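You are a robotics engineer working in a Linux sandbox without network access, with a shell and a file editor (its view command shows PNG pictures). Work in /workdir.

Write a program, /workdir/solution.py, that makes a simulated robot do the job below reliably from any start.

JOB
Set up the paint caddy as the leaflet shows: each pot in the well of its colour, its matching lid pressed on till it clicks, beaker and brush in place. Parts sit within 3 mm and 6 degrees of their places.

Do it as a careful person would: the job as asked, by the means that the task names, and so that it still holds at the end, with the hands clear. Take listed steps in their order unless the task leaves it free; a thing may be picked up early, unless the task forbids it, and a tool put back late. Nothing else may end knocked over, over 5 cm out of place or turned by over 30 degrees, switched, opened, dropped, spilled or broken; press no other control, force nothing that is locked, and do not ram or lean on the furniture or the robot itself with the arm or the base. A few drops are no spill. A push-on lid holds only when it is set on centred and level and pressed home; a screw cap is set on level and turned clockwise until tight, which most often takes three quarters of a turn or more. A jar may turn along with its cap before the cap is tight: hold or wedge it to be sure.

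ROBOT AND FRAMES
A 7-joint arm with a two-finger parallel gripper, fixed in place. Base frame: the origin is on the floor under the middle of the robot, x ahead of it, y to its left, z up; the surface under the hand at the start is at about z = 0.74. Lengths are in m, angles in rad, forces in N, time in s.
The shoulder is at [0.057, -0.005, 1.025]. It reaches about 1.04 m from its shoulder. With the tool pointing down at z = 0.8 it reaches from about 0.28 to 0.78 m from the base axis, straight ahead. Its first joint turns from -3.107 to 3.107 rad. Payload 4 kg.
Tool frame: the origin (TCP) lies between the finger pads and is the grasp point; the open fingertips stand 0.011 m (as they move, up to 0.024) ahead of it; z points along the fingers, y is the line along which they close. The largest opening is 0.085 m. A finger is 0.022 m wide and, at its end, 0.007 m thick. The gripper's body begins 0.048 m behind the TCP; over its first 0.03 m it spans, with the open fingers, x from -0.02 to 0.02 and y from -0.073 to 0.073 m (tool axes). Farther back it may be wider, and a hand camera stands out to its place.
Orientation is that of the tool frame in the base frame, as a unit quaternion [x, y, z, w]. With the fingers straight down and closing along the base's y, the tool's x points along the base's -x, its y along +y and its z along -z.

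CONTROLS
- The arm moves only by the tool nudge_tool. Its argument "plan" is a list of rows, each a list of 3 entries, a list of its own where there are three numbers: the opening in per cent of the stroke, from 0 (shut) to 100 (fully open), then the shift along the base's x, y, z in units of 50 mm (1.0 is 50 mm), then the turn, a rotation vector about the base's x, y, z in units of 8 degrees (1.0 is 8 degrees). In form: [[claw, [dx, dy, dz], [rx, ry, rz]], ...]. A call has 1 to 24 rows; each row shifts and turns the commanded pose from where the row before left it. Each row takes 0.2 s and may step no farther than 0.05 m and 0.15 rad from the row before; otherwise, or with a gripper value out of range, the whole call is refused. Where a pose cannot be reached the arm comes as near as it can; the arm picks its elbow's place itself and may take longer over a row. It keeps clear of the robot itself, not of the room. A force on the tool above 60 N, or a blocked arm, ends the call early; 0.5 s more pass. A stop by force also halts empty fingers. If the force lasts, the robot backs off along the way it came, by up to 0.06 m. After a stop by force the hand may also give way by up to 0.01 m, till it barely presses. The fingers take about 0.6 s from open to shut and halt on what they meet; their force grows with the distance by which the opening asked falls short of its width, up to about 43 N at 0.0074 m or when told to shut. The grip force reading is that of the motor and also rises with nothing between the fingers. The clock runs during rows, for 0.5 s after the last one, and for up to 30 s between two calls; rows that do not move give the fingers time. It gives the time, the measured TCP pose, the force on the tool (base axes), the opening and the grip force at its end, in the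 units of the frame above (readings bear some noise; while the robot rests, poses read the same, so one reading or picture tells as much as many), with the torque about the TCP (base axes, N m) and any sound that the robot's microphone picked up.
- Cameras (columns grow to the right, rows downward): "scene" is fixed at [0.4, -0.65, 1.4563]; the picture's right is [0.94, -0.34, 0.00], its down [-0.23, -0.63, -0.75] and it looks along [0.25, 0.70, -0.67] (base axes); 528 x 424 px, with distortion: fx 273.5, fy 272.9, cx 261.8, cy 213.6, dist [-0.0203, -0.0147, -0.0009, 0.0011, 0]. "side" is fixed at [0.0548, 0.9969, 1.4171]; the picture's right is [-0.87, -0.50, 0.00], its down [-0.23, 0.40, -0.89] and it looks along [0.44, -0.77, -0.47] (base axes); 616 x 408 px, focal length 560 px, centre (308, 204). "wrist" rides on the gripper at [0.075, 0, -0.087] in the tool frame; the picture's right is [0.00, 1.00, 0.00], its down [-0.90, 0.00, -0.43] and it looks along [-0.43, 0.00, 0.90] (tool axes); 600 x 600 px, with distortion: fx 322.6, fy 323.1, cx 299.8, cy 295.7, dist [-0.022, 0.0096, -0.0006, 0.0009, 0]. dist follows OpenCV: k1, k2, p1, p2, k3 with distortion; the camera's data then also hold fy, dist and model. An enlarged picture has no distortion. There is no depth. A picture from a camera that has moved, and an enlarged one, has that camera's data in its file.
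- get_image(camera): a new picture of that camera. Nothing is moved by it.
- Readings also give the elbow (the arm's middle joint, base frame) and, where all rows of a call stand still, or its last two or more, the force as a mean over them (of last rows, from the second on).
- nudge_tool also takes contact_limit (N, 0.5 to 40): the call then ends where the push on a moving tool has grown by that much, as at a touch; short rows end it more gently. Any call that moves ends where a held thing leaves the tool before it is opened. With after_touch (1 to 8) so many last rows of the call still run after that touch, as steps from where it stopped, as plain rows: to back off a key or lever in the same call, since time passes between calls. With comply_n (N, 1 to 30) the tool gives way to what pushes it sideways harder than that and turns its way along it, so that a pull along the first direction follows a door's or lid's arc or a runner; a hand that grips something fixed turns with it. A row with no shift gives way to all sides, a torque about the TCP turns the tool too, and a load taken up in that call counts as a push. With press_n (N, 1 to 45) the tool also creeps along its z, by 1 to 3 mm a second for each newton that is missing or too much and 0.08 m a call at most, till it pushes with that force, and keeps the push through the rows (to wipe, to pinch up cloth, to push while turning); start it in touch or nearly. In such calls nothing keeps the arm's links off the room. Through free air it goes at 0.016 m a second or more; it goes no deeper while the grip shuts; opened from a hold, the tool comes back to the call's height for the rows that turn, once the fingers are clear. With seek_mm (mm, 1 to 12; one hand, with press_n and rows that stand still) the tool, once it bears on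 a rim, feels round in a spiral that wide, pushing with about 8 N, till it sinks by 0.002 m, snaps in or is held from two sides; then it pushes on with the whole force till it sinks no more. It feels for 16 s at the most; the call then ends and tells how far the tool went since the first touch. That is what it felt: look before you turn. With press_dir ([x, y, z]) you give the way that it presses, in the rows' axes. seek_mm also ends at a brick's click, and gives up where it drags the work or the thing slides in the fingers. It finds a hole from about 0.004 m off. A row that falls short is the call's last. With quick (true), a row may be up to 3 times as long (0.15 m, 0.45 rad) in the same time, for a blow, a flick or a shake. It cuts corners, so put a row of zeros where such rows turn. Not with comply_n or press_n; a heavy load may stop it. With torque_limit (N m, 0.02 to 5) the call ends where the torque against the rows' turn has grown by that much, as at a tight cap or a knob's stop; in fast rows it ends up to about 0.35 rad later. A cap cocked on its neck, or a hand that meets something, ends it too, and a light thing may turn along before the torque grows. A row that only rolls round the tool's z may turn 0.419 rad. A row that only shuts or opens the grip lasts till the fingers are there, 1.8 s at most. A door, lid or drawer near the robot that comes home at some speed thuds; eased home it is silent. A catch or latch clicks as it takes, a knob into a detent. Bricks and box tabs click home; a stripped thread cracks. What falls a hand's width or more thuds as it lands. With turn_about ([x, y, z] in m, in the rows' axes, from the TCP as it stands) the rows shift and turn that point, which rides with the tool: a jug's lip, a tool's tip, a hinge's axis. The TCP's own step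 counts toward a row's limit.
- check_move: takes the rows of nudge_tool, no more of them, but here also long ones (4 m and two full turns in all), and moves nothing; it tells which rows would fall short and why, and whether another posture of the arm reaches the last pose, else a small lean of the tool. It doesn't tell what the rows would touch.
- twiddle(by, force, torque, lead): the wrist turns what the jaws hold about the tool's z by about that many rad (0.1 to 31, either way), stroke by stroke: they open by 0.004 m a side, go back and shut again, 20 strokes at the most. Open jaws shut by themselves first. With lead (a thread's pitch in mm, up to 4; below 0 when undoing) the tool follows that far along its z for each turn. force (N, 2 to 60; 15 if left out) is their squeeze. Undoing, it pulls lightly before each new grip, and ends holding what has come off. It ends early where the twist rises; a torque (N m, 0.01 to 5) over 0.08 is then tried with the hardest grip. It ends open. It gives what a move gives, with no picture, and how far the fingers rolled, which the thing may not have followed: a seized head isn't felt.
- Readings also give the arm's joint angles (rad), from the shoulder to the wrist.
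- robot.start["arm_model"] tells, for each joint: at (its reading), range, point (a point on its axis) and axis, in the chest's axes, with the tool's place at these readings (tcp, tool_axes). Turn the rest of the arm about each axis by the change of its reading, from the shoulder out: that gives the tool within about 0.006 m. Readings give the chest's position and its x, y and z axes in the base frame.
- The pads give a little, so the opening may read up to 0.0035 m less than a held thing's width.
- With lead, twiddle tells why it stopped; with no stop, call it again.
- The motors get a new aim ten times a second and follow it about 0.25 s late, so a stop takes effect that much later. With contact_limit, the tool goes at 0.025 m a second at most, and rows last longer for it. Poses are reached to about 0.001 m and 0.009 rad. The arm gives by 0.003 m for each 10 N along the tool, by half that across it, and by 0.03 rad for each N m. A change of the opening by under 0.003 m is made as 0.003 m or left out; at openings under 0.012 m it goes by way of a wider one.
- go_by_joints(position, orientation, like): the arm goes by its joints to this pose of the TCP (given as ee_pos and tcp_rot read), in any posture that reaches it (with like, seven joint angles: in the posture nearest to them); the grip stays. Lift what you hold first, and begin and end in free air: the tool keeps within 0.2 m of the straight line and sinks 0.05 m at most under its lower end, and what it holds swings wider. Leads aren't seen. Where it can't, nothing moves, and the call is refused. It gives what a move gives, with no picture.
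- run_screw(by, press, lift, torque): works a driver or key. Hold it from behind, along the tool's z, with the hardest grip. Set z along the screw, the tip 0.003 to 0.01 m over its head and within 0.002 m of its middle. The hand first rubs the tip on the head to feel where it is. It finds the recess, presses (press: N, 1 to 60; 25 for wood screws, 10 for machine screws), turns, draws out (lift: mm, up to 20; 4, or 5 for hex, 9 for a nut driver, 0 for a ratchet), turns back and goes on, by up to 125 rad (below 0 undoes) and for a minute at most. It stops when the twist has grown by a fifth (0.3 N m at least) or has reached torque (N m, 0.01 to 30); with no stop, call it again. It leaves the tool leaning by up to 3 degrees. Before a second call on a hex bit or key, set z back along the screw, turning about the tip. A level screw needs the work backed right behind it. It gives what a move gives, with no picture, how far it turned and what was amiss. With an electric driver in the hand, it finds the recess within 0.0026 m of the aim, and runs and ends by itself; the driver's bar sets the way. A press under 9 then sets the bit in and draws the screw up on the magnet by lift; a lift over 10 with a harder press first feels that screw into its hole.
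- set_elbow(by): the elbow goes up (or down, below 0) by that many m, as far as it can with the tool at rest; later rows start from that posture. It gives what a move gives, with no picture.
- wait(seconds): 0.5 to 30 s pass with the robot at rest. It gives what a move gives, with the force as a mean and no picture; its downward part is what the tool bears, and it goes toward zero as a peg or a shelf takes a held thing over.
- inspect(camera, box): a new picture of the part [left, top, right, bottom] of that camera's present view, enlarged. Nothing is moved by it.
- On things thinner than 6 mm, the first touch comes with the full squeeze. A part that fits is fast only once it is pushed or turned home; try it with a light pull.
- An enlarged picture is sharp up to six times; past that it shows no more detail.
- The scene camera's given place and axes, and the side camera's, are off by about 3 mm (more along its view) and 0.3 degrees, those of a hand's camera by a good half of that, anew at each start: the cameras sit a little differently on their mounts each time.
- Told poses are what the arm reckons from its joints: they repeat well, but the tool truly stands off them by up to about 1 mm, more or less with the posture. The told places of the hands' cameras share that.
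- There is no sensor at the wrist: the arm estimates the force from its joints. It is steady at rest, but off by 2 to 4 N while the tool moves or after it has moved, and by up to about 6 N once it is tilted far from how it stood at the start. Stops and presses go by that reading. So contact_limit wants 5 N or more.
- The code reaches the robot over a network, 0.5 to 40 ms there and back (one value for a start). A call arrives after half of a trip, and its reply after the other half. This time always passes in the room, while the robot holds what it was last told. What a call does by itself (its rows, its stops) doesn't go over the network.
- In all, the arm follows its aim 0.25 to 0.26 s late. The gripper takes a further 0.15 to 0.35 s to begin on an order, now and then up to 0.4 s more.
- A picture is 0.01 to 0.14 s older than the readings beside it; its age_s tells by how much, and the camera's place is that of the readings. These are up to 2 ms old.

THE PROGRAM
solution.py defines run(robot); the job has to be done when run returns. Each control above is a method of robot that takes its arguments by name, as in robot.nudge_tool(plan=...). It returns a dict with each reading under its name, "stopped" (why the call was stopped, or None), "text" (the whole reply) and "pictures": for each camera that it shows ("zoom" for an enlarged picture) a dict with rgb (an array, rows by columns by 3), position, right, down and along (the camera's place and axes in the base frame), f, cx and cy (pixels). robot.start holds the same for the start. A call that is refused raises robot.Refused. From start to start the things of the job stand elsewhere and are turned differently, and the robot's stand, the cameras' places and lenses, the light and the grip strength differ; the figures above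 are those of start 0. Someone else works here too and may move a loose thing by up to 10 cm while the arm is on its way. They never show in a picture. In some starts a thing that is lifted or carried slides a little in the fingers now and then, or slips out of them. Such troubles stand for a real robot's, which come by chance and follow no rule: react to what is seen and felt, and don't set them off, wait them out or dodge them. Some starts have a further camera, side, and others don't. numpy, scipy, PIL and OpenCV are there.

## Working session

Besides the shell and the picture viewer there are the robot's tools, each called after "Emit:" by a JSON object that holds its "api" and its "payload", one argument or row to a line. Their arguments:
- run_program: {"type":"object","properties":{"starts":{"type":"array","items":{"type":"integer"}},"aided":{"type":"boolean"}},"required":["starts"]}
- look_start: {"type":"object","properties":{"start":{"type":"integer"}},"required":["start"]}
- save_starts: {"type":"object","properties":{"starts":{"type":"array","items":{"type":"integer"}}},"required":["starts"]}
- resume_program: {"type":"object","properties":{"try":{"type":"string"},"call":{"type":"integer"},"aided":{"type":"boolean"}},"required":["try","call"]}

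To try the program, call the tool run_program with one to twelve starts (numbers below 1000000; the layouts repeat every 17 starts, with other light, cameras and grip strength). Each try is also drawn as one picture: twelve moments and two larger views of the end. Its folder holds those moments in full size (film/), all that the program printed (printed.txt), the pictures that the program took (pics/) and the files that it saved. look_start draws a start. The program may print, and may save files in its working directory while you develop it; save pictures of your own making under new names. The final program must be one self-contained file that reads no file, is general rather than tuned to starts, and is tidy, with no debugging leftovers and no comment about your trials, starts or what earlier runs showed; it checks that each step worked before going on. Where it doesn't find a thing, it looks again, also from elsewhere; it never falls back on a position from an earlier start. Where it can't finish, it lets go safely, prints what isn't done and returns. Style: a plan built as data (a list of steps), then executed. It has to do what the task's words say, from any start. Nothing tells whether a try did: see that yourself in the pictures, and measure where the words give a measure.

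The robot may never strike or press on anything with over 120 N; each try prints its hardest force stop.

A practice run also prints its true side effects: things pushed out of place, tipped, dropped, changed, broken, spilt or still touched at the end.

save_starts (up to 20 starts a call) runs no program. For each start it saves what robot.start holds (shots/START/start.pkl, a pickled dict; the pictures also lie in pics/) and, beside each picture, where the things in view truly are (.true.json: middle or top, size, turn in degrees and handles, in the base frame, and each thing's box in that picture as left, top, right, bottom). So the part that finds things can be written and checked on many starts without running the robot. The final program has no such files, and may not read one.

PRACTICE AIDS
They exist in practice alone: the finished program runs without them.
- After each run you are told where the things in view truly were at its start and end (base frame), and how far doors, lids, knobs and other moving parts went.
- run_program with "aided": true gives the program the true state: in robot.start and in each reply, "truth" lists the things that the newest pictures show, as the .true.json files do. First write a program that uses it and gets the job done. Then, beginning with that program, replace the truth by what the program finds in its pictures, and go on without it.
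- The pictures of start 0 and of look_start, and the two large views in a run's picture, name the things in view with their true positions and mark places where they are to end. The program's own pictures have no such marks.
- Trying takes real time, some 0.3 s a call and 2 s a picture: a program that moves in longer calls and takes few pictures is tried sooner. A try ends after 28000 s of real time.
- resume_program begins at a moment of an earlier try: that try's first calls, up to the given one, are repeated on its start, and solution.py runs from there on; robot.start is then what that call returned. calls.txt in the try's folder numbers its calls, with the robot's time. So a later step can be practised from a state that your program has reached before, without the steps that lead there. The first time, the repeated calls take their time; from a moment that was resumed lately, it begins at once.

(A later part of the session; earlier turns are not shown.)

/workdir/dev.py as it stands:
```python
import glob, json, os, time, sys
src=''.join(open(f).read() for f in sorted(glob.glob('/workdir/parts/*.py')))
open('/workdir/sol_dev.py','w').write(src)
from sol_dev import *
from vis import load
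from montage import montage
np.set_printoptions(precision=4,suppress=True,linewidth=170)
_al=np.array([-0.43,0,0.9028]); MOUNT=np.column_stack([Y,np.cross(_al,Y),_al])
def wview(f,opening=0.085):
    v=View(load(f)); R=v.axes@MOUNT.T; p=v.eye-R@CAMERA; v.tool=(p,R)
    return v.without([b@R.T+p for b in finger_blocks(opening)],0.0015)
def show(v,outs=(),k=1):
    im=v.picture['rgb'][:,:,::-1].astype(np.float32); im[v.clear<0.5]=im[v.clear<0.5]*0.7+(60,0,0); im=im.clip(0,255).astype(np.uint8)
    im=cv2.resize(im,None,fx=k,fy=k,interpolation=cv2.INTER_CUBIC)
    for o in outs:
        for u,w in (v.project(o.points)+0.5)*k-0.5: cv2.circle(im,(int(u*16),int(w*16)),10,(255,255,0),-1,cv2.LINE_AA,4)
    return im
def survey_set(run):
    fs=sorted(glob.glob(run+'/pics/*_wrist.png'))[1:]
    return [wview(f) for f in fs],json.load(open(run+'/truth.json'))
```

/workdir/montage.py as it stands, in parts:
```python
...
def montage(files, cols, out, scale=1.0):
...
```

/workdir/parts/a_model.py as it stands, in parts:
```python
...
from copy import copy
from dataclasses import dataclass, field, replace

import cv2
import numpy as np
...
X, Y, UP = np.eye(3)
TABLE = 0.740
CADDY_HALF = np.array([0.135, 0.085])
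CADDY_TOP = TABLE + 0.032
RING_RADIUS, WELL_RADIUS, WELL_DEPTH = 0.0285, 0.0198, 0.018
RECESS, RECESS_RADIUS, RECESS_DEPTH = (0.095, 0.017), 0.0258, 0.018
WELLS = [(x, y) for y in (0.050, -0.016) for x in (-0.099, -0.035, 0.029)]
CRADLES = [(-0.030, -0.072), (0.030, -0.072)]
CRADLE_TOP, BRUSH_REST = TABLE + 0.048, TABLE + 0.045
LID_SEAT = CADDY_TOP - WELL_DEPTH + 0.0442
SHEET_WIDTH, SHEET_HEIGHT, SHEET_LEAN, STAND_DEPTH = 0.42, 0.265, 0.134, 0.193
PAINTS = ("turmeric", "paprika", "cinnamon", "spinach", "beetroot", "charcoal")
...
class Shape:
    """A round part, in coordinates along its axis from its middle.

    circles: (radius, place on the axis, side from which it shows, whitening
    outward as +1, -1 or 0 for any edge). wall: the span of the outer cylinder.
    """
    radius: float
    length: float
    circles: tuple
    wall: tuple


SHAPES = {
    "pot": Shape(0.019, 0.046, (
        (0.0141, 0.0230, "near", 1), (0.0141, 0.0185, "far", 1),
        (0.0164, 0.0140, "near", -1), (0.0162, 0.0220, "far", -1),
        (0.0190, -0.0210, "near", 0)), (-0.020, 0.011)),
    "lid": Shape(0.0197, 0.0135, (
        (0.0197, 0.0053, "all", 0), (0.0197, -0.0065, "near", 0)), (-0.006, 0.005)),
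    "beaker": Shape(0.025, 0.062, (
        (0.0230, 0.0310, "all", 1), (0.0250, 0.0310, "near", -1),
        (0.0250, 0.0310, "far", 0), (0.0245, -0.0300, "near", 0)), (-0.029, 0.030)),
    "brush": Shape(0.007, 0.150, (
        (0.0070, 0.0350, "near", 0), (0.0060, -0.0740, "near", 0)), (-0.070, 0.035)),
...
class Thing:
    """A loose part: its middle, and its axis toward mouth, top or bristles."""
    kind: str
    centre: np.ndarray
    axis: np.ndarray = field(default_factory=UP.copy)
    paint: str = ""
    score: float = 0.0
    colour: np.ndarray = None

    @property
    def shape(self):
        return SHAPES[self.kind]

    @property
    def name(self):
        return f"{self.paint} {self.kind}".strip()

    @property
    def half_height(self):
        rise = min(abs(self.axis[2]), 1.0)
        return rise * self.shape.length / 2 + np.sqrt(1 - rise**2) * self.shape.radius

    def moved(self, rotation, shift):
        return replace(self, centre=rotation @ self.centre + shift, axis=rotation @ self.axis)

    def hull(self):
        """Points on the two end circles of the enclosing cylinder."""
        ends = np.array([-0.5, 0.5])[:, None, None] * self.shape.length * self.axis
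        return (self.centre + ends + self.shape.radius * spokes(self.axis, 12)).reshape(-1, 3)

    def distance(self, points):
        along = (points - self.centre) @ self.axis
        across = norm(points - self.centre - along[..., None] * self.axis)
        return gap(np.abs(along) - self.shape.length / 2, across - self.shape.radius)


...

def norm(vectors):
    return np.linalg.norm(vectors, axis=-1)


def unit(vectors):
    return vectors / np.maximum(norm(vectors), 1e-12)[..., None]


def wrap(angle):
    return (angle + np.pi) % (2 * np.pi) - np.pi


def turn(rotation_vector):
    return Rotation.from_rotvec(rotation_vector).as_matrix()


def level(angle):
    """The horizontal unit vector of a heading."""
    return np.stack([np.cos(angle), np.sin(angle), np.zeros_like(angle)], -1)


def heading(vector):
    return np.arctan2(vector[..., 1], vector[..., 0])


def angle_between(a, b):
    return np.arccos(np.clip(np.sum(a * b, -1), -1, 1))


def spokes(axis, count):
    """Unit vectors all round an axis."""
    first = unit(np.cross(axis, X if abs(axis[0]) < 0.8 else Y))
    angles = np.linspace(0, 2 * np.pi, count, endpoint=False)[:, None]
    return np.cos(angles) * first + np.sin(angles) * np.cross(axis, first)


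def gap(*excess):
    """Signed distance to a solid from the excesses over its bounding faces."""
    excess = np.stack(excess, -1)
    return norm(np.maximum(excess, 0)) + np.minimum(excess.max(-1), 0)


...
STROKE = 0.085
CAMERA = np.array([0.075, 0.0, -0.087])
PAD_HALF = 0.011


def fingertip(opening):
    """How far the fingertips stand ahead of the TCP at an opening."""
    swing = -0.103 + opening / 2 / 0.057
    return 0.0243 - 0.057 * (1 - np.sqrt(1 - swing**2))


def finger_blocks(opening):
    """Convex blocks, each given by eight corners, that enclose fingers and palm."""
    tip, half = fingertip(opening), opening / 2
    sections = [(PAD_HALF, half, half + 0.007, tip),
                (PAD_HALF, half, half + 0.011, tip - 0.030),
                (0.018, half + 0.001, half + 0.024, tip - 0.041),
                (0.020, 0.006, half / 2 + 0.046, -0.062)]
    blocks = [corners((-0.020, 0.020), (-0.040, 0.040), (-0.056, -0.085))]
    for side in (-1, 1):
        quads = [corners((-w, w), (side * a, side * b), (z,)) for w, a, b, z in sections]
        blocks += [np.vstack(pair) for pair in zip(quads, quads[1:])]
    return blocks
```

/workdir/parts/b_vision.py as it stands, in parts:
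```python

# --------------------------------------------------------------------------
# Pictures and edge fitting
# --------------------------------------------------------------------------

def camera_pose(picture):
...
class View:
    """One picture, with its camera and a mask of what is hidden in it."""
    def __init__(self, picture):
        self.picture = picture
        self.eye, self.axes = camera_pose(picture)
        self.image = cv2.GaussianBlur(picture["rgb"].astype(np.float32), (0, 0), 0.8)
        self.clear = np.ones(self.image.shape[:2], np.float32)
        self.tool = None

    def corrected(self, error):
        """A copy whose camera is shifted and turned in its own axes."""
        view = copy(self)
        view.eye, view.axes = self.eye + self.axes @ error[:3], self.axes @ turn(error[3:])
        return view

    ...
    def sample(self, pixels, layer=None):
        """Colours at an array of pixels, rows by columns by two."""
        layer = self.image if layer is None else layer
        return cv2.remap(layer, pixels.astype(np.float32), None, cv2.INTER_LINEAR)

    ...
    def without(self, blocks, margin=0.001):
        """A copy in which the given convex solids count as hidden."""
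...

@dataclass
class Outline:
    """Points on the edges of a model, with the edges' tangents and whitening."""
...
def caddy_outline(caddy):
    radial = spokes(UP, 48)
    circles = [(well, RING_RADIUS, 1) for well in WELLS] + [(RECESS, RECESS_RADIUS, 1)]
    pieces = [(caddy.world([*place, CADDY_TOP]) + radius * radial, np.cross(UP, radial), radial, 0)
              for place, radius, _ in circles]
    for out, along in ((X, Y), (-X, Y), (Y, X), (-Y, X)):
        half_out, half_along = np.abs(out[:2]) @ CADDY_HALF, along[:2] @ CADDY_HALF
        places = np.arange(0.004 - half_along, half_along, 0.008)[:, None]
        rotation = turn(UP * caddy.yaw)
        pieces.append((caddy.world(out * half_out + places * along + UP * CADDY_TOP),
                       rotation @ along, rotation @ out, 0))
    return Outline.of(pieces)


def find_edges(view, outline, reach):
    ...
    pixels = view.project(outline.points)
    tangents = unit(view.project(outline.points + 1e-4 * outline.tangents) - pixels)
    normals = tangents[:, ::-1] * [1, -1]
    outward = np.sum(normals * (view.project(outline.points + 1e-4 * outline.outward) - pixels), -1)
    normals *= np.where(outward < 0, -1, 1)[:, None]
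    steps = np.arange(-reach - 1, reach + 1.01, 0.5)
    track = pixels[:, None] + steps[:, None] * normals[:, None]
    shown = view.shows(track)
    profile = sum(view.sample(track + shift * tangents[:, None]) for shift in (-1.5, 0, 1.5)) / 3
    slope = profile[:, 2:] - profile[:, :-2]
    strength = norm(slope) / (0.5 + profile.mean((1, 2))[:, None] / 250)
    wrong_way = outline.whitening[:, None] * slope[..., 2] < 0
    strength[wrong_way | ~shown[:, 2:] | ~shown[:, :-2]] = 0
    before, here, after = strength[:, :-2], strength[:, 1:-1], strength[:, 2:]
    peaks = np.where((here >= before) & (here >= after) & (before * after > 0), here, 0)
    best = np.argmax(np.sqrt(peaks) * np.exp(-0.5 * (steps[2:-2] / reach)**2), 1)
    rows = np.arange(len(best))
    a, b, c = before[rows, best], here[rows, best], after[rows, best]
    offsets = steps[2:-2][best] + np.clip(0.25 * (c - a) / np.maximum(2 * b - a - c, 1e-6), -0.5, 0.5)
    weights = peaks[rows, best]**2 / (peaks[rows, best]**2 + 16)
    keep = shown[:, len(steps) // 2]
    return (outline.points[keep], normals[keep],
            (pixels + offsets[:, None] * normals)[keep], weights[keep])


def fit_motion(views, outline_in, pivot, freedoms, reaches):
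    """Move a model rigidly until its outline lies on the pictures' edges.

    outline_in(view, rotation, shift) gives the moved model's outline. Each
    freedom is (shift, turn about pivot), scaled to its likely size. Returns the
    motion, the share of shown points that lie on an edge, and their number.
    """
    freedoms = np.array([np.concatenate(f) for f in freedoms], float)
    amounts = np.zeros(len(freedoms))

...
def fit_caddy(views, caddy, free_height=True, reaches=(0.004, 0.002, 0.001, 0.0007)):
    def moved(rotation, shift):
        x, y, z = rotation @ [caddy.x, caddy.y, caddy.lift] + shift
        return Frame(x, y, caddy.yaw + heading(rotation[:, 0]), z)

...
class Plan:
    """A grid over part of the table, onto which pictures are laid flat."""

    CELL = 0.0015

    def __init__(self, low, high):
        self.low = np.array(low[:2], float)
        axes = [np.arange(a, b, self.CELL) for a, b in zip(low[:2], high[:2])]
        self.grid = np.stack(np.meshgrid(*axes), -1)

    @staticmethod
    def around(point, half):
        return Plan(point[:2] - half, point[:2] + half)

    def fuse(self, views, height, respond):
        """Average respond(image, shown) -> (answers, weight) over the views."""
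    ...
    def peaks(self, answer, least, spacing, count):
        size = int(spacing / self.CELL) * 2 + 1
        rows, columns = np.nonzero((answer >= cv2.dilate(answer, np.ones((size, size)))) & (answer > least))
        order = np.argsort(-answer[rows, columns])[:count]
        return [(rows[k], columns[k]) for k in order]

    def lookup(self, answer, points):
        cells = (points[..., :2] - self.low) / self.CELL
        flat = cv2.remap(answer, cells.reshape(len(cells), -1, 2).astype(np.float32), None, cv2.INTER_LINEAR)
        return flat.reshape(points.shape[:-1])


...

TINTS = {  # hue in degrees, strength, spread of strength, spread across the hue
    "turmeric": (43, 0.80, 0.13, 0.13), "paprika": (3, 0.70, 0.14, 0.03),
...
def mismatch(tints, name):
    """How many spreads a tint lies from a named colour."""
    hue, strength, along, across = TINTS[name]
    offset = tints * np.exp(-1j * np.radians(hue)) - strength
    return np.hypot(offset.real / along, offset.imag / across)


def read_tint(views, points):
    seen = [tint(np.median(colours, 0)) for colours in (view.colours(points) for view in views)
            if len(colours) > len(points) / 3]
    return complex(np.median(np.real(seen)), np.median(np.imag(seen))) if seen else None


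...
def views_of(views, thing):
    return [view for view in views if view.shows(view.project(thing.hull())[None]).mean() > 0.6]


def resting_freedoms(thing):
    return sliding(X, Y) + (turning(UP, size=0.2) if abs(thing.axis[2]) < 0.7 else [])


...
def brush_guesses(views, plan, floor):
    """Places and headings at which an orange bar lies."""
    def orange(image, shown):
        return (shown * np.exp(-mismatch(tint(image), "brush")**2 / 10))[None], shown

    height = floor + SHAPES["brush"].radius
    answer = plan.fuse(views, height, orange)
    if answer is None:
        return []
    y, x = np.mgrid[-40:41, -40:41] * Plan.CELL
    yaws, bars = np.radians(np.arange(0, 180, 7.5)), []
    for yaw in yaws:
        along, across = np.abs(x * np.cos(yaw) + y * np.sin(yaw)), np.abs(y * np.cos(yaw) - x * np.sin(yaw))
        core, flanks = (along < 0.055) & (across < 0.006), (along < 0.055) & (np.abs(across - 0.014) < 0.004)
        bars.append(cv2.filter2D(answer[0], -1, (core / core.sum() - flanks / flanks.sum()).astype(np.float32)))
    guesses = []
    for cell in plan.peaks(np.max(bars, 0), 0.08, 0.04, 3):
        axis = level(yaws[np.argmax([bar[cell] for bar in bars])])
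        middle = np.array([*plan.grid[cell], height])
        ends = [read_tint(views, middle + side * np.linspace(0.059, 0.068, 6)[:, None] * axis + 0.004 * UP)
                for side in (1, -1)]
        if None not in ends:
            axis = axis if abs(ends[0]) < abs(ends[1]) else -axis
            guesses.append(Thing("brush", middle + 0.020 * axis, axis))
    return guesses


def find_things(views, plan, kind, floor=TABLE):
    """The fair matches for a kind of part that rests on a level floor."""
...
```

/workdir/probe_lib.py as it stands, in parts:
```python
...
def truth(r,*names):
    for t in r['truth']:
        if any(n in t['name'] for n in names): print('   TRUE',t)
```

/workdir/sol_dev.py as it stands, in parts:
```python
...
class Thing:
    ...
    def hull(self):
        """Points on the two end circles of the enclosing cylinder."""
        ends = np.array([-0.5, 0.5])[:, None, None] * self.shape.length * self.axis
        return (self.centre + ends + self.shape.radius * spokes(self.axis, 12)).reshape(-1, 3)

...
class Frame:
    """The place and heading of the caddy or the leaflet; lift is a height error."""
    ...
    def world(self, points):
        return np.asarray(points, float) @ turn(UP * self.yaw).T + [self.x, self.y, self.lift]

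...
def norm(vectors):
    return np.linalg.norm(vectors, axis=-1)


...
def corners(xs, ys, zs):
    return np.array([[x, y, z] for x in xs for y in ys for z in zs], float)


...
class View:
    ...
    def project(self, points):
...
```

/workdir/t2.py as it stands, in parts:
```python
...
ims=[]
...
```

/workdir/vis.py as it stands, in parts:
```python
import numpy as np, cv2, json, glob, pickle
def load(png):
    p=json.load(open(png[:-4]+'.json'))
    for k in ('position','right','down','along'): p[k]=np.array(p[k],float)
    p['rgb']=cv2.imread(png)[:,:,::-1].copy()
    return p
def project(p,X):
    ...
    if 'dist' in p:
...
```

View /workdir/v/a.png

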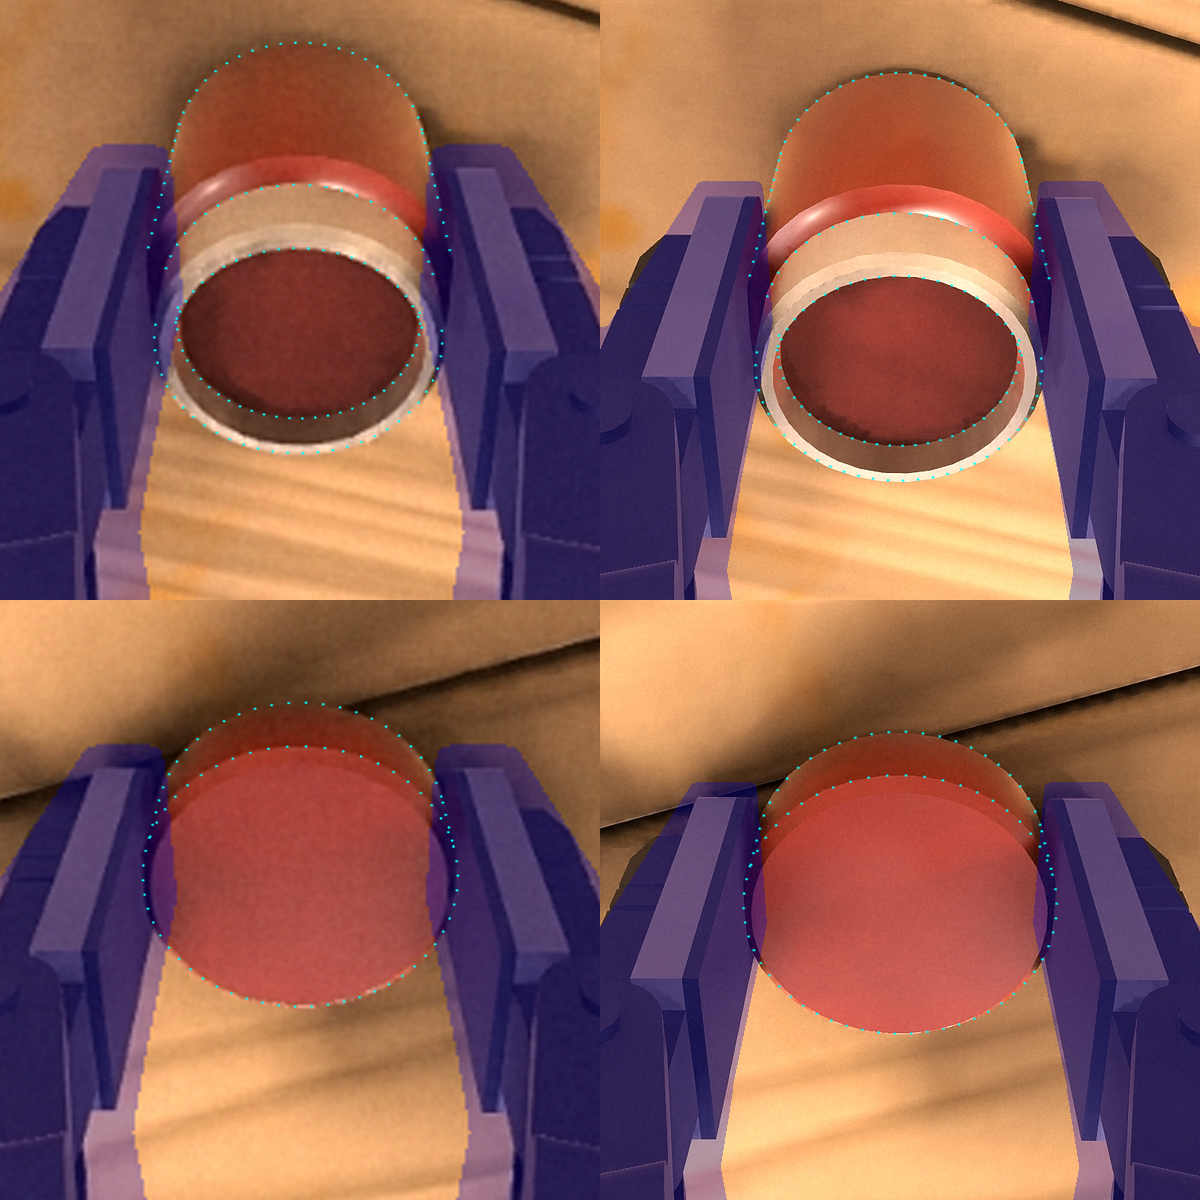

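```bash
cd /workdir; python3 - <<'E'
s=open('parts/b_vision.py').read()
old=s[s.index("    profile = sum(view.sample(track"):s.index("    wrong_way =")]
new='''    left, middle, right = (view.sample(track + shift * tangents[:, None]) for shift in (-1.5, 0, 1.5))
    profile = (left + middle + right) / 3
    slope, slant = profile[:, 2:] - profile[:, :-2], (right - left)[:, 1:-1] / 3
    strength = norm(slope) / (0.5 + profile.mean((1, 2))[:, None] / 250)
'''
s=s.replace(old,new)
s=s.replace('''    weights = peaks[rows, best]**2 / (peaks[rows, best]**2 + 16)
''','''    askew = norm(slant[rows, best + 1]) / (norm(slope[rows, best + 1]) + 1e-6)
    weights = peaks[rows, best]**2 / (peaks[rows, best]**2 + 16) / (1 + (askew / 0.4)**4)
''')
open('parts/b_vision.py','w').write(s)
E
cat > t5.py <<'E'
from t2 import *
import pickle
M=pickle.load(open('mounts.pkl','rb'))
for part,sel in (('survey',lambda V:[V[:6]]),('close',lambda V:[[v] for v in V[7:]])):
  G={k:[] for k in SHAPES};B={k:[] for k in SHAPES}
  for s in range(12):
    V,T=survey_set(f'runs/007_start{s}'); V=[v.corrected(M[s]) for v in V]
    ths=[t for t in map(tthing,T.values()) if t]
    c=T['paint caddy']; cad=Frame(*c['centre'][:2],np.radians(c['yaw']))
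    for W in sel(V):
      plan=Plan((-0.1,-0.9),(0.95,0.9)) if part=='survey' else Plan.around(np.array(c['centre']),0.35)
      W=[v.without([cad.world(corners((-.135,.135),(-.085,.085),(TABLE,CADDY_TOP)))]) for v in W]
      for kind in ('beaker','pot','brush','lid'):
        F=find_things(W,plan,kind); used=set(); acc=[]
        for t in ths:
            if t.kind!=kind: continue
            m=[f for f in F if norm(f.centre-t.centre)<0.012 and f.axis@t.axis>0.9]
            if not m:
                if views_of(W,t): G[kind].append((0,0,s,t.name))
                continue
            f=max(m,key=lambda f:f.score); used|={id(x) for x in m}; acc.append(f)
            G[kind].append((round(float(f.score),2),round(float(mismatch(f.colour,t.paint or kind)),1),s,t.paint))
        for f in F:
            if id(f) in used: continue
            mm=min((mismatch(f.colour,p),p) for p in (PAINTS if kind in('pot','lid') else [kind]))
            if mm[0]<4: B[kind].append((round(float(f.score),2),round(float(mm[0]),1),s,mm[1]))
        W=[v.without([t.hull() for t in acc]) for v in W]
  for k in SHAPES:
    print(part,k,'true worst',sorted(G[k])[:5],'median',np.median([g[0] for g in G[k]]));print('     false best',sorted(B[k])[::-1][:5])
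E
python3 t5.py; python3 - <<'E'
import pickle,glob
print({tuple(round(x,3) for x in pickle.load(open(f,'rb'))['chest position']) for f in glob.glob('/workdir/shots/*/start.pkl')})
E
```

```text
survey pot true worst [(0.47, 0.6, 5, 'paprika'), (0.5, 0.4, 3, 'spinach'), (0.53, 0.5, 3, 'beetroot'), (0.58, 1.0, 0, 'spinach'), (0.59, 0.6, 10, 'spinach')] median 0.72
     false best []
survey lid true worst [(0.49, 0.5, 5, 'paprika'), (0.49, 0.7, 3, 'beetroot'), (0.54, 0.4, 6, 'cinnamon'), (0.56, 0.8, 3, 'cinnamon'), (0.59, 0.7, 0, 'cinnamon')] median 0.805
     false best [(0.44, 2.0, 6, 'charcoal'), (0.39, 2.2, 1, 'charcoal'), (0.39, 2.1, 0, 'charcoal'), (0.38, 2.9, 4, 'spinach'), (0.37, 3.5, 4, 'charcoal')]
survey beaker true worst [(0.56, 0.7, 3, ''), (0.57, 0.2, 8, ''), (0.57, 0.9, 9, ''), (0.6, 0.8, 1, ''), (0.62, 0.3, 11, '')] median 0.625
     false best []
survey brush true worst [(0.53, 1.2, 5, ''), (0.54, 0.8, 3, ''), (0.58, 0.5, 10, ''), (0.59, 0.7, 4, ''), (0.62, 0.6, 0, '')] median 0.65
     false best [(0.53, 3.1, 9, 'brush'), (0.47, 3.5, 7, 'brush'), (0.46, 3.5, 11, 'brush'), (0.45, 2.9, 4, 'brush'), (0.4, 3.2, 10, 'brush')]
close pot true worst [(0, 0, 5, 'spinach pot'), (0, 0, 10, 'cinnamon pot'), (0, 0, 11, 'cinnamon pot'), (0, 0, 11, 'spinach pot'), (0.33, 0.9, 6, 'cinnamon')] median 0.69
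     false best []
close lid true worst [(0, 0, 9, 'turmeric lid'), (0.3, 1.4, 8, 'charcoal'), (0.35, 1.4, 0, 'cinnamon'), (0.37, 0.6, 1, 'spinach'), (0.41, 1.7, 5, 'beetroot')] median 0.83
     false best [(0.44, 1.5, 1, 'charcoal'), (0.42, 2.3, 5, 'turmeric'), (0.4, 1.5, 6, 'turmeric'), (0.39, 2.9, 0, 'turmeric'), (0.39, 2.4, 3, 'charcoal')]
close beaker true worst [(0.69, 1.2, 2, ''), (0.7, 1.5, 11, ''), (0.78, 0.2, 4, ''), (0.78, 0.2, 4, ''), (0.78, 0.9, 11, '')] median 0.78
     false best [(0.3, 3.9, 4, 'beaker')]
close brush true worst [(0, 0, 0, 'brush'), (0, 0, 5, 'brush'), (0.76, 1.2, 9, ''), (0.77, 0.9, 1, ''), (0.77, 0.9, 9, '')] median 0.765
     false best [(0.46, 3.6, 2, 'brush'), (0.43, 3.4, 2, 'brush'), (0.35, 3.2, 5, 'brush'), (0.32, 3.9, 11, 'brush')]
{(0.0, -0.0, 1.025)}
```

```bash
cd /workdir; python3 - <<'E'
s=open('parts/a_model.py').read()
old=s[s.index("@dataclass\nclass Frame:"):s.index("def norm(vectors):")]
new='''class Axes:
    """Conversions for anything that has a position and a rotation."""

    def world(self, points):
        return np.asarray(points, float) @ self.rotation.T + self.position

    def local(self, points):
        return (np.asarray(points, float) - self.position) @ self.rotation

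    def carried(self, thing):
        return thing.moved(self.rotation, self.position)

    def relative(self, thing):
        return thing.moved(self.rotation.T, self.local(np.zeros(3)))


@dataclass(frozen=True)
class Frame(Axes):
    """The place and heading of the caddy or the leaflet; lift is a height error."""
    x: float
    y: float
    yaw: float
    lift: float = 0.0
    score: float = 0.0

    @property
    def position(self):
        return np.array([self.x, self.y, self.lift])

    @cached_property
    def rotation(self):
        return turn(UP * self.yaw)


'''
s=s.replace(old,new)
s=s.replace("from dataclasses import dataclass, field, replace\n","from dataclasses import dataclass, field, replace\nfrom functools import cached_property, lru_cache\n")
s=s.replace('''    def moved(self, rotation, shift):''','''    @property
    def bottom(self):
        return self.centre[2] - self.half_height

    @property
    def upright(self):
        return self.axis[2] > 0.7

    @property
    def lying(self):
        return abs(self.axis[2]) <= 0.7

    def moved(self, rotation, shift):''')
s=s.replace('''    circles: (radius, place on the axis, side from which it shows, whitening
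    outward as +1, -1 or 0 for any edge). wall: the span of the outer cylinder.
    """
    radius: float
    length: float
''','''    grip: how high over its bottom the fingertips stay. entry: how far it sinks
    into its place. circles: (radius, place on the axis, side from which it
    shows, whitening outward as +1, -1 or 0 for any edge). wall: the span of the
    outer cylinder.
    """
    radius: float
    length: float
    grip: float
    entry: float
''')
s=s.replace('Shape(0.019, 0.046, (','Shape(0.019, 0.046, 0.021, WELL_DEPTH, (').replace('Shape(0.0197, 0.0135, (','Shape(0.0197, 0.0135, 0.002, 0.0085, (').replace('Shape(0.025, 0.062, (','Shape(0.025, 0.062, 0.034, RECESS_DEPTH, (').replace('Shape(0.007, 0.150, (','Shape(0.007, 0.150, 0.002, 0.010, (')
s=s.replace("LID_SEAT = CADDY_TOP - WELL_DEPTH + 0.0442","LID_SEAT = CADDY_TOP - WELL_DEPTH + 0.0443")
s=s[:s.index("def finger_blocks(opening):")]+'''def finger_blocks(opening):
    """Convex blocks, each given by eight corners, that enclose the fingers."""
    tip, half = fingertip(opening), opening / 2
    sections = [(PAD_HALF, half, half + 0.007, tip),
                (PAD_HALF, half, half + 0.011, tip - 0.030),
                (0.018, half + 0.001, half + 0.024, tip - 0.041),
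                (0.020, 0.006, half / 2 + 0.046, -0.062)]
    blocks = []
    for side in (-1, 1):
        quads = [corners((-w, w), (side * a, side * b), (z,)) for w, a, b, z in sections]
        blocks += [np.vstack(pair) for pair in zip(quads, quads[1:])]
    return blocks


@lru_cache
def hand_points(opening):
    """Points on the fingers, the camera, the hand's body and the wrist."""
    points = []
    for block in finger_blocks(opening):
        for quad in (block[:4], (block[:4] + block[4:]) / 2):
            points += [quad, (quad[:2] + quad[2:]) / 2]
    across = np.linspace(-0.045, 0.045, 6)
    points += [corners((-0.03, 0, 0.03), across, (-0.058,)),
               corners((-0.06, -0.045, 0.045, 0.063, 0.082, 0.10), across, (-0.072,)),
               corners((-0.06, 0.10), across, (-0.125,))]
    points += [0.05 * spokes(UP, 10) + z * UP for z in (-0.16, -0.22, -0.30)]
    return np.vstack(points)
'''
s=s.replace("PAD_HALF = 0.011\n","PAD_HALF = 0.011\nPALM = corners((-0.020, 0.020), (-0.040, 0.040), (-0.056, -0.085))\n")
open('parts/a_model.py','w').write(s)

s=open('parts/b_vision.py').read()
s=s.replace('''        self.tool = None
''','')
s=s.replace('''    CELL = 0.0015

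    def __init__(self, low, high):
        self.low = np.array(low[:2], float)
        axes = [np.arange(a, b, self.CELL) for a, b in zip(low[:2], high[:2])]''','''    CELL = 0.0015

    def __init__(self, low, high, cell=CELL):
        self.low, self.cell = np.array(low[:2], float), cell
        axes = [np.arange(a, b, cell) for a, b in zip(low[:2], high[:2])]''')
s=s.replace("int(spacing / self.CELL)","int(spacing / self.cell)").replace("self.low) / self.CELL","self.low) / self.cell")
s=s.replace('''    def lookup(self, answer, points):''','''    def bars(self, answer, yaws, length, inside, outside):
        """The best contrast between two sets of strips at each cell, and its yaw.

        Strips are (offset to the left of the yaw, half width).
        """
        size = int(0.55 * length / self.cell) + 2
        y, x = np.mgrid[-size:size + 1, -size:size + 1] * self.cell
        best, best_yaw = np.full(answer.shape, -1.0, np.float32), np.zeros(answer.shape)
        for yaw in yaws:
            along, left = x * np.cos(yaw) + y * np.sin(yaw), y * np.cos(yaw) - x * np.sin(yaw)
            plus, minus = (sum((np.abs(along) < length / 2) & (np.abs(left - offset) < half)
                               for offset, half in strips) for strips in (inside, outside))
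            contrast = cv2.filter2D(answer, -1, (plus / plus.sum() - minus / minus.sum()).astype(np.float32))
            best_yaw[contrast > best] = yaw
            best = np.maximum(best, contrast)
        return best, best_yaw

    def lookup(self, answer, points):''')
old=s[s.index("    y, x = np.mgrid[-40:41"):s.index("        middle = np.array([*plan.grid[cell], height])")]
s=s.replace(old,'''    bars, yaws = plan.bars(answer[0], np.radians(np.arange(0, 180, 7.5)), 0.11,
                           [(0, 0.006)], [(-0.014, 0.004), (0.014, 0.004)])
    guesses = []
    for cell in plan.peaks(bars, 0.08, 0.04, 3):
        axis = level(yaws[cell])
''')
s=s.replace('''

# --------------------------------------------------------------------------
# Colours, and''','''

def find_sheet(views):
    """The middle of the leaflet's lower edge, heading away from its face, or None."""
    def white(image, shown):
        least = image.min(-1)
        return (shown * (least > 0.78 * image.max(-1)) * (least > 110))[None], shown

    plan = Plan((-0.3, -1.1), (1.15, 1.1), 0.005)
    answer = plan.fuse(views, TABLE + 0.004, white)
    edges, yaws = plan.bars(answer[0], np.radians(np.arange(0, 360, 2.5)), SHEET_WIDTH,
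                            [(0.010, 0.010)], [(-0.015, 0.015)])
    facing = np.sum(level(yaws + np.pi / 2)[..., :2] * unit(plan.grid), -1) > 0.5
    for cell in plan.peaks(edges * facing, 0.25, 0.1, 1):
        return Frame(*plan.grid[cell], yaws[cell] + np.pi / 2, score=edges[cell])
    return None


# --------------------------------------------------------------------------
# Colours, and''')
s=s.replace("if abs(thing.axis[2]) < 0.7 else","if thing.lying else")
s=s.replace('''    for out, along in ((X, Y), (-X, Y), (Y, X), (-Y, X)):''','''    for out, along in ((X, Y), (-X, Y), (Y, X), (-Y, X)):''').replace('''        rotation = turn(UP * caddy.yaw)
''','').replace("rotation @ along, rotation @ out, 0))","caddy.rotation @ along, caddy.rotation @ out, 0))")
s=s.replace('''    circles = [(well, RING_RADIUS, 1) for well in WELLS] + [(RECESS, RECESS_RADIUS, 1)]''','''    circles = [(well, RING_RADIUS) for well in WELLS] + [(RECESS, RECESS_RADIUS)]''').replace("for place, radius, _ in circles]","for place, radius in circles]")
s=s.replace("x, y, z = rotation @ [caddy.x, caddy.y, caddy.lift] + shift","x, y, z = rotation @ caddy.position + shift")
s+='''

def merit(thing, paint):
    """How well a sighting suits a part of this paint: above FAIR for a real one."""
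    if thing.colour is None:
        return 0.0
    return thing.score - 0.03 * mismatch(thing.colour, paint or thing.kind)**2


def read_rings(views, caddy):
    """The paint of each well's ring, in the order of WELLS."""
    tints = [read_tint(views, caddy.world([*well, CADDY_TOP]) + 0.0245 * spokes(UP, 24)) for well in WELLS]
    if None in tints:
        return None
    _, order = linear_sum_assignment([[mismatch(t, paint) for paint in PAINTS] for t in tints])
    return [PAINTS[k] for k in order]
'''
s=s.replace('''TINTS = {''','''FAIR = 0.38
TINTS = {''')
open('parts/b_vision.py','w').write(s)
s=open('dev.py').read()
s=s.replace("for b in finger_blocks(opening)]","for b in finger_blocks(opening)+[PALM]]").replace("sorted(glob.glob('/workdir/parts/*.py'))","sorted(glob.glob('/workdir/parts/[a-y]*.py'))")
open('dev.py','w').write(s)
E
cat > parts/c_arm.py <<'E'


# --------------------------------------------------------------------------
# The arm
# --------------------------------------------------------------------------

SHOULDER = np.array([0.057, -0.005, 1.025])
UPPER_ARM, FOREARM, WRIST = 0.4208, 0.3143, 0.3095
DOWNWARD = np.diag([1.0, -1.0, -1.0])
MOST_TWIST = 2.7


class Setback(Exception):
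    """Something went wrong that another attempt may mend."""


@dataclass(frozen=True)
class Pose(Axes):
    """A tool pose, with the camera's side of the hand facing along yaw.

    The fingers point down, swung toward that side by pitch and sideways by roll.
    """
    position: np.ndarray
    yaw: float
    pitch: float = 0.0
    roll: float = 0.0

    @staticmethod
    def of(reading):
        rotation = Rotation.from_quat(reading["tcp_rot"]) * Rotation.from_matrix(DOWNWARD)
        yaw, roll, dip = rotation.as_euler("ZXY")
        return Pose(np.array(reading["ee_pos"], float), yaw, -dip, roll)

    @staticmethod
    def of_polar(radius, bearing, height, twist, pitch, roll=0.0):
        position = SHOULDER + radius * level(bearing) + (height - SHOULDER[2]) * UP
        return Pose(position, bearing + twist, pitch, roll)

    @cached_property
    def rotation(self):
        return Rotation.from_euler("ZXY", [self.yaw, self.roll, -self.pitch]).as_matrix() @ DOWNWARD

    @property
    def bearing(self):
        return heading(self.position - SHOULDER)

    @property
    def twist(self):
        return wrap(self.yaw - self.bearing)

    @property
    def polar(self):
        radius = norm((self.position - SHOULDER)[:2])
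        return np.array([radius, self.bearing, self.position[2], self.twist, self.pitch, self.roll])

    @property
    def reach(self):
        """What the arm has to spare here, as a length; below 0 out of reach."""
        wrist = self.world(-WRIST * UP) - SHOULDER
        span = norm(wrist)
        corner = np.arccos(np.clip((FOREARM**2 + span**2 - UPPER_ARM**2) / (2 * FOREARM * span), -1, 1))
        rise = np.arcsin(wrist[2] / span) - corner
        forearm = np.cos(rise) * level(heading(wrist)) + np.sin(rise) * UP
        bend = angle_between(forearm, self.rotation[:, 2])
        twist = abs(wrap(self.yaw - heading(wrist)))
        return min(0.725 - span, span - 0.255, 0.2 * (1.98 - bend), 0.1 * (MOST_TWIST - twist))

    def shifted(self, shift):
        return replace(self, position=self.position + shift)

    def raised(self, height):
        return self.shifted(height * UP)

    def back(self, distance):
        return self.shifted(-distance * self.rotation[:, 2])

    def at_height(self, height):
        return self.raised(height - self.position[2])

    def step_to(self, other):
        return other.position - self.position, Rotation.from_matrix(other.rotation @ self.rotation.T).as_rotvec()


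def swing(start, stop, shares, inset=0.0):
    """Poses on the way round the shoulder, drawn in by inset at the middle."""
    first, last = start.polar, stop.polar
    return [Pose.of_polar(*(first + share * (last - first) - inset * np.sin(np.pi * share) * np.eye(6)[0]))
            for share in shares]


class Arm:
    """Moves the tool from its measured pose, and looks through the hand camera."""

    def __init__(self, robot):
        self.robot = robot
        self.claw = 100.0
        self.mount_error = np.zeros(6)
        self.clicked = False
        self.note(robot.start)

    def note(self, reading):
        self.pose = Pose.of(reading)
        self.width = reading["gripper_width"]
        self.push = reading["contact_force"][2]
        self.clicked |= any(word in str(reading.get("heard")) for word in ("snap", "click"))

    def send(self, steps, **limits):
        """Run (shift, turn) steps. Returns why the arm stopped early, or None."""
        rows = [[self.claw, (shift / 0.05).tolist(), (np.degrees(spin) / 8).tolist()] for shift, spin in steps]
        for first in range(0, len(rows), 24):
            reading = self.robot.nudge_tool(plan=rows[first:first + 24], **limits)
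            self.note(reading)
            if reading["stopped"]:
                return reading["stopped"]
        return None

    def move(self, *stops, inset=0.0):
        """Go smoothly through free air, easing in and out of each stop."""
        poses = [self.pose]
        for stop in stops:
            trial = swing(poses[-1], stop, np.linspace(0, 1, 9), inset)
            rows = 8 * max(max(norm(shift) / 0.03, norm(spin) / 0.093)
                           for shift, spin in map(Pose.step_to, trial, trial[1:]))
            shares = np.linspace(0, 1, int(rows) + 2)[1:]
            poses += swing(poses[-1], stop, shares**2 * (3 - 2 * shares), inset)
        why = self.send(map(Pose.step_to, poses, poses[1:]))
        if why:
            raise Setback(f"the arm was {why}")

    def feel(self, stop, limit=8.0, pace=0.004):
        """Go slowly in a straight line. Returns True if a touch ended the move."""
        shift, spin = self.pose.step_to(stop)
        count = int(max(norm(shift) / pace, norm(spin) / 0.03)) + 1
        return self.send([(shift / count, spin / count)] * count, contact_limit=limit) is not None

    def grip(self, opening):
        self.claw = float(np.clip(100 * opening / STROKE, 0, 100))
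        self.wait()

    def wait(self, rows=1):
        self.send([(np.zeros(3), np.zeros(3))] * rows)

    def unwind(self, pose):
        """Go to a pose by the joints, into the plain posture with the elbow up."""
        self.note(self.robot.go_by_joints(
            position=pose.position.tolist(), orientation=Rotation.from_matrix(pose.rotation).as_quat().tolist(),
            like=[float(pose.bearing), 0.3, 0.0, 1.6, 0.0, 1.0, 0.0]))

    def look(self):
        """A picture from the hand camera, with nothing masked."""
        return View(self.robot.get_image(camera="wrist")["pictures"]["wrist"]).corrected(self.mount_error)

    def past_hand(self, view):
        return view.without([self.pose.world(block) for block in finger_blocks(self.width) + [PALM]], 0.0015)
E
cat > parts/d_scene.py <<'E'


# --------------------------------------------------------------------------
# What is known of the table, and poses that fit in with it
# --------------------------------------------------------------------------

HOVER = 0.085
SPARE = 0.014
WHOLE_TABLE = (-0.2, -0.95), (1.0, 0.95)


class Scene:
    """The caddy, the leaflet, and the parts: loose ones in base axes, placed ones in the caddy's."""

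    def __init__(self):
        self.caddy = None
        self.sheet = None
        self.loose = {}
        self.placed = {}

    def things(self, but=""):
        placed = {name: self.caddy.carried(thing) for name, thing in self.placed.items()}
        return [thing for name, thing in {**self.loose, **placed}.items() if name != but]

    def caddy_distance(self, points):
        local = self.caddy.local(points)
        boxes = [((0, 0), CADDY_HALF, CADDY_TOP)] + [(place, (0.004, 0.011), CRADLE_TOP) for place in CRADLES]
        return np.min([gap(*(np.abs(local[:, :2] - place) - half).T, local[:, 2] - top)
                       for place, half, top in boxes], 0)

    def sheet_distance(self, points):
        if self.sheet is None:
            return np.ones(len(points))
        back, side, height = (self.sheet.local(points) - TABLE * UP).T
        face = (height * SHEET_LEAN - back * SHEET_HEIGHT) / np.hypot(SHEET_LEAN, SHEET_HEIGHT)
        return gap(face, back - STAND_DEPTH, np.abs(side) - SHEET_WIDTH / 2, height - SHEET_HEIGHT) - 0.012

    def clearances(self, points, but=""):
        """The least distance of the points from each obstacle."""
        middle = points.mean(0)
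        near = [thing for thing in self.things(but) if norm((thing.centre - middle)[:2]) < 0.25]
        solids = [self.caddy_distance, self.sheet_distance] + [thing.distance for thing in near]
        return np.array([distance(points).min() for distance in solids] + [points[:, 2].min() - TABLE])

    def carry_height(self):
        """A height at which anything passes over all that stands on the table."""
        tops = [thing.centre[2] + thing.half_height for thing in self.things()]
        return max([TABLE + SHAPES["beaker"].length] + tops) + 0.016

    def caddy_blocks(self):
        body = corners(*np.outer(CADDY_HALF, (-1, 1)), (TABLE, CADDY_TOP))
        return [self.caddy.world(body)] + [self.caddy.carried(thing).hull() for thing in self.placed.values()]

    def update(self, views, plan, parts):
        """Note where the views show any of these parts on the table. Returns the names seen."""
        seen = set()
        hidden = self.caddy_blocks()
        for kind in ("beaker", "pot", "brush", "lid"):
            views, hidden = [view.without(hidden) for view in views], []
            wanted = [part for part in parts if part.kind == kind]
            found = find_things(views, plan, kind) if wanted else []
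            if not found:
                continue
            merits = np.array([[merit(thing, part.paint) for thing in found] for part in wanted])
            for row, column in zip(*linear_sum_assignment(np.maximum(merits, FAIR), maximize=True)):
                thing = replace(found[column], paint=wanted[row].paint)
                if merits[row, column] > FAIR and self.believable(thing, views):
                    self.loose[thing.name] = thing
                    seen.add(thing.name)
                    hidden.append(thing.hull())
        return seen

    def believable(self, thing, views):
        """A part counts as moved only if the sighting is clear or its old place is in view."""
        old = self.loose.get(thing.name)
        return old is None or merit(thing, thing.paint) > 0.6 or bool(views_of(views, old))


def grip_pose(thing, yaw, pitch, roll=0.0):
    """The pose that has a part between the pads, with the fingertips just clear of what is under it."""
    shape, lean = thing.shape, abs(np.sin(pitch))
    grip = max(shape.radius - 0.010, 0.002) if thing.lying else shape.grip
    on_edge = np.array([-0.008 * np.sin(pitch), 0, fingertip(2 * shape.radius)])
    edge_height = (thing.bottom + grip + (PAD_HALF - abs(on_edge[0])) * lean
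                   + (shape.radius + 0.011) * abs(np.sin(roll)))
    in_hand = on_edge + Pose(thing.centre, yaw, pitch).rotation.T @ UP * (thing.centre[2] - edge_height)
    pose = Pose(thing.centre, yaw, pitch, roll)
    return pose.shifted(-pose.rotation @ in_hand)


def seat_pose(held, goal, yaw):
    """The pose that puts a held part, given in tool axes, at its goal.

    The yaw counts only for a part that is to stand; a lying one sets its own.
    """
    forward, _, down = held.axis
    if goal.lying:
        pitch = np.arctan(down / forward)
        yaw = heading(goal.axis) - heading(Pose(goal.centre, 0.0, pitch).rotation @ held.axis)
    else:
        side = np.sign(goal.axis[2])
        pitch = np.arctan2(side * forward, -side * down)
    pose = Pose(goal.centre, yaw, pitch)
    return pose.shifted(-pose.rotation @ held.centre)


def strain(scene, pose, thing):
    """How awkward it is to take or leave a part in this pose; infinite if it can't be done."""
    way = [pose, pose.back(0.03), pose.back(HOVER), pose.raised(0.03), pose.raised(HOVER + 0.015)]
    reach = min(station.reach for station in way)
    if reach < 0:
        return np.inf
    hand = hand_points(round(2 * thing.shape.radius + SPARE, 3))
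    room = scene.clearances(np.vstack([station.world(hand) for station in way]), thing.name)
    if room.min() < 0.0005:
        return np.inf
    return (12 * np.sum(np.maximum(0, 1 - room / 0.016)**2) + 4 * max(0, 1 - reach / 0.05)**2
            + 0.3 * pose.twist**2 + 3 * pose.pitch**2 + 4 * abs(pose.pitch) + 20 * abs(pose.roll))


def least_strain(scene, poses, thing):
    return min(((strain(scene, pose, thing), pose) for pose in poses), key=lambda pair: pair[0])


def free_yaws(point):
    return heading(point - SHOULDER) + np.radians(np.arange(-135, 136, 15))


def best_seat(scene, held, goal):
    yaws = [0.0] if goal.lying else free_yaws(goal.centre)
    return least_strain(scene, [seat_pose(held, goal, yaw) for yaw in yaws], goal)


def grip_choices(scene, thing):
    """Yield (strain, pose) of the best grip for each way the part can sit in the hand."""
    pitches = np.radians([0, 7, 14, -7, 21, -14, 28, 35, -25])
    for pitch in pitches:
        if not thing.lying:
            yield least_strain(scene, [grip_pose(thing, yaw, pitch) for yaw in free_yaws(thing.centre)], thing)
            continue
        for end in (heading(thing.axis), heading(-thing.axis)):
            options = []
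            for skew in (0.0, -0.2, 0.2, -0.4, 0.4):
                rolls = (0.0,) if skew else (0.0, -0.08, 0.08, -0.16, 0.16)
                cost, pose = least_strain(scene, [grip_pose(thing, end + skew, pitch, r) for r in rolls], thing)
                options.append((cost + 15 * abs(skew), pose))
            yield min(options, key=lambda pair: pair[0])


def gripped(pose, thing):
    """A part in tool axes, once the closing pads have centred and squared it."""
    held = pose.relative(thing)
    return replace(held, centre=held.centre * [1, 0, 1], axis=unit(held.axis * [1, 0, 1]))


def best_grip(scene, thing, goal):
    """The easiest grip; one from which the goal is in reach, if there is any."""
    best, choice = np.inf, None
    for cost, pose in grip_choices(scene, thing):
        if cost < best:
            cost += min(best_seat(scene, gripped(pose, thing), goal)[0], 1000)
        if cost < best:
            best, choice = cost, pose
    if choice is None:
        raise Setback(f"there is no way to grip the {thing.name}")
    return choice


def viewpoint(scene, target, distance, twist=0.0, pitch=0.15):
    """A pose in reach from which the camera has the target in sight, above the fingers."""
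    pose = Pose(target, heading(target - SHOULDER) + twist, pitch)
    pose = pose.shifted(-pose.rotation @ (CAMERA + distance * np.array([-0.2, 0, 0.98])))
    easy = Pose.of_polar(0.48, *pose.polar[1:])
    for option in swing(pose, easy, np.linspace(0, 1, 21)):
        if option.reach > 0.01 and scene.sheet_distance(option.world(hand_points(STROKE))).min() > 0.02:
            return option
    return easy
E
cat > t8.py <<'E'
from t2 import *
import pickle
M=pickle.load(open('mounts.pkl','rb'))
for s in range(12):
    V,T=survey_set(f'runs/007_start{s}'); V=[v.corrected(M[s]) for v in V]
    t0=time.time(); f=find_sheet(V[:6]); dt=time.time()-t0
    L=[t for n,t in T.items() if 'leaflet' in n][0]
    loc=f.local([L['centre']])[0]
    print(s,f'{dt:.1f}',round(f.score,2),np.round(loc[:2],3),round(np.degrees(wrap(f.yaw)),1),L['yaw'],L['size'],read_rings(V[7:],Frame(*T['paint caddy']['centre'][:2],np.radians(T['paint caddy']['yaw'])))==list(PAINTS))
E
python3 t8.py
```

```text
Traceback (most recent call last):
  File "/workdir/t8.py", line 7, in <module>
    L=[t for n,t in T.items() if 'leaflet' in n][0]
      ~~~~~~~~~~~~~~~~~~~~~~~~~~~~~~~~~~~~~~~~~~^^^
IndexError: list index out of range
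```

```bash
cd /workdir; python3 -c "
import json;T=json.load(open('runs/007_start0/truth.json'));print([k for k in T if 'pot' not in k]); print(list(T.values())[-1])"; sed -i "s/if 'leaflet' in n\]/if 'pot' not in n and 'caddy' != n[-5:] and 'beaker' not in n and 'brush' not in n]/" t8.py; python3 t8.py
```

```text
['paint caddy', 'water beaker', 'chubby paintbrush']
{'name': 'charcoal pot lid', 'centre': [0.495, -0.384, 0.747], 'size': [0.04, 0.04, 0.014], 'yaw': 132.0, 'tilt': 0, 'foot_top_z': [0.74, 0.753]}Traceback (most recent call last):
  File "/workdir/t8.py", line 7, in <module>
    L=[t for n,t in T.items() if 'pot' not in n and 'caddy' != n[-5:] and 'beaker' not in n and 'brush' not in n][0]
      ~~~~~~~~~~~~~~~~~~~~~~~~~~~~~~~~~~~~~~~~~~~~~~~~~~~~~~~~~~~~~~~~~~~~~~~~~~~~~~~~~~~~~~~~~~~~~~~~~~~~~~~~~~~^^^
IndexError: list index out of range
```

```bash
cd /workdir; python3 - <<'E'
import json,glob
for f in glob.glob('shots/0/pics/*.true.json')+glob.glob('shots/0/*.true.json'):
    T=json.load(open(f)); T=T if isinstance(T,list) else T.get('things',T)
    print(f,[ (t['name'],t['centre'],t['yaw'],t['size']) for t in T if 'pot' not in t['name']])
E
```

```text
shots/0/pics/000_wrist.true.json [('paint caddy', [0.655, 0.029, 0.764], 4.0, [0.27, 0.17, 0.048]), ('water beaker', [0.541, -0.232, 0.771], 85.0, [0.05, 0.05, 0.062]), ('chubby paintbrush', [0.691, 0.195, 0.747], 153.0, [0.15, 0.014, 0.014])]
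shots/0/pics/000_side.true.json [('paint caddy', [0.655, 0.029, 0.764], 4.0, [0.27, 0.17, 0.048]), ('water beaker', [0.541, -0.232, 0.771], 85.0, [0.05, 0.05, 0.062]), ('chubby paintbrush', [0.691, 0.195, 0.747], 153.0, [0.15, 0.014, 0.014])]
shots/0/pics/000_scene.true.json [('paint caddy', [0.655, 0.029, 0.764], 4.0, [0.27, 0.17, 0.048]), ('water beaker', [0.541, -0.232, 0.771], 85.0, [0.05, 0.05, 0.062]), ('chubby paintbrush', [0.691, 0.195, 0.747], 153.0, [0.15, 0.014, 0.014])]
```

```bash
cd /workdir; cat > t8.py <<'E'
from t2 import *
import pickle
M=pickle.load(open('mounts.pkl','rb')); ims=[]
for s in range(12):
    V,T=survey_set(f'runs/007_start{s}'); V=[v.corrected(M[s]) for v in V]
    t0=time.time(); f=find_sheet(V[:6]); dt=time.time()-t0
    print(s,f'{dt:.1f}',round(f.score,2),np.round(f.position,3),round(np.degrees(wrap(f.yaw)),1),read_rings(V[7:],Frame(*T['paint caddy']['centre'][:2],np.radians(T['paint caddy']['yaw'])))==list(PAINTS))
    v=min(V[:6],key=lambda v:abs(v.project(f.position+TABLE*UP)[0]-300))
    im=show(v); P=v.project(f.world([[SHEET_LEAN*.5,-.21,TABLE+SHEET_HEIGHT*.5],[0,-.21,TABLE],[0,.21,TABLE],[SHEET_LEAN*.5,.21,TABLE+SHEET_HEIGHT*.5]]))
    cv2.polylines(im,[P.astype(np.int32)],False,(0,0,255),1); ims.append(im[:200])
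montage(ims,3,'v/a.png',0.75)
E
python3 t8.py
```

```text
0 1.1 0.87 [ 0.865 -0.035  0.   ] 0.0 True
1 1.1 0.86 [ 0.59 -0.6   0.  ] -37.5 True
2 1.2 0.86 [ 0.715 -0.47   0.   ] -60.0 True
3 1.1 0.79 [0.8   0.045 0.   ] 2.5 True
4 1.1 0.84 [0.82 0.11 0.  ] 5.0 True
5 1.2 0.85 [0.8  0.17 0.  ] -5.0 True
6 1.1 0.85 [ 0.68  -0.535  0.   ] -52.5 True
7 1.0 0.81 [0.805 0.03  0.   ] 5.0 True
8 1.1 0.8 [ 0.81 -0.03  0.  ] 7.5 True
9 1.2 0.84 [0.79 0.07 0.  ] -5.0 True
10 1.2 0.84 [ 0.83 -0.06  0.  ] -2.5 True
11 1.2 0.84 [0.82  0.025 0.   ] -5.0 True
```

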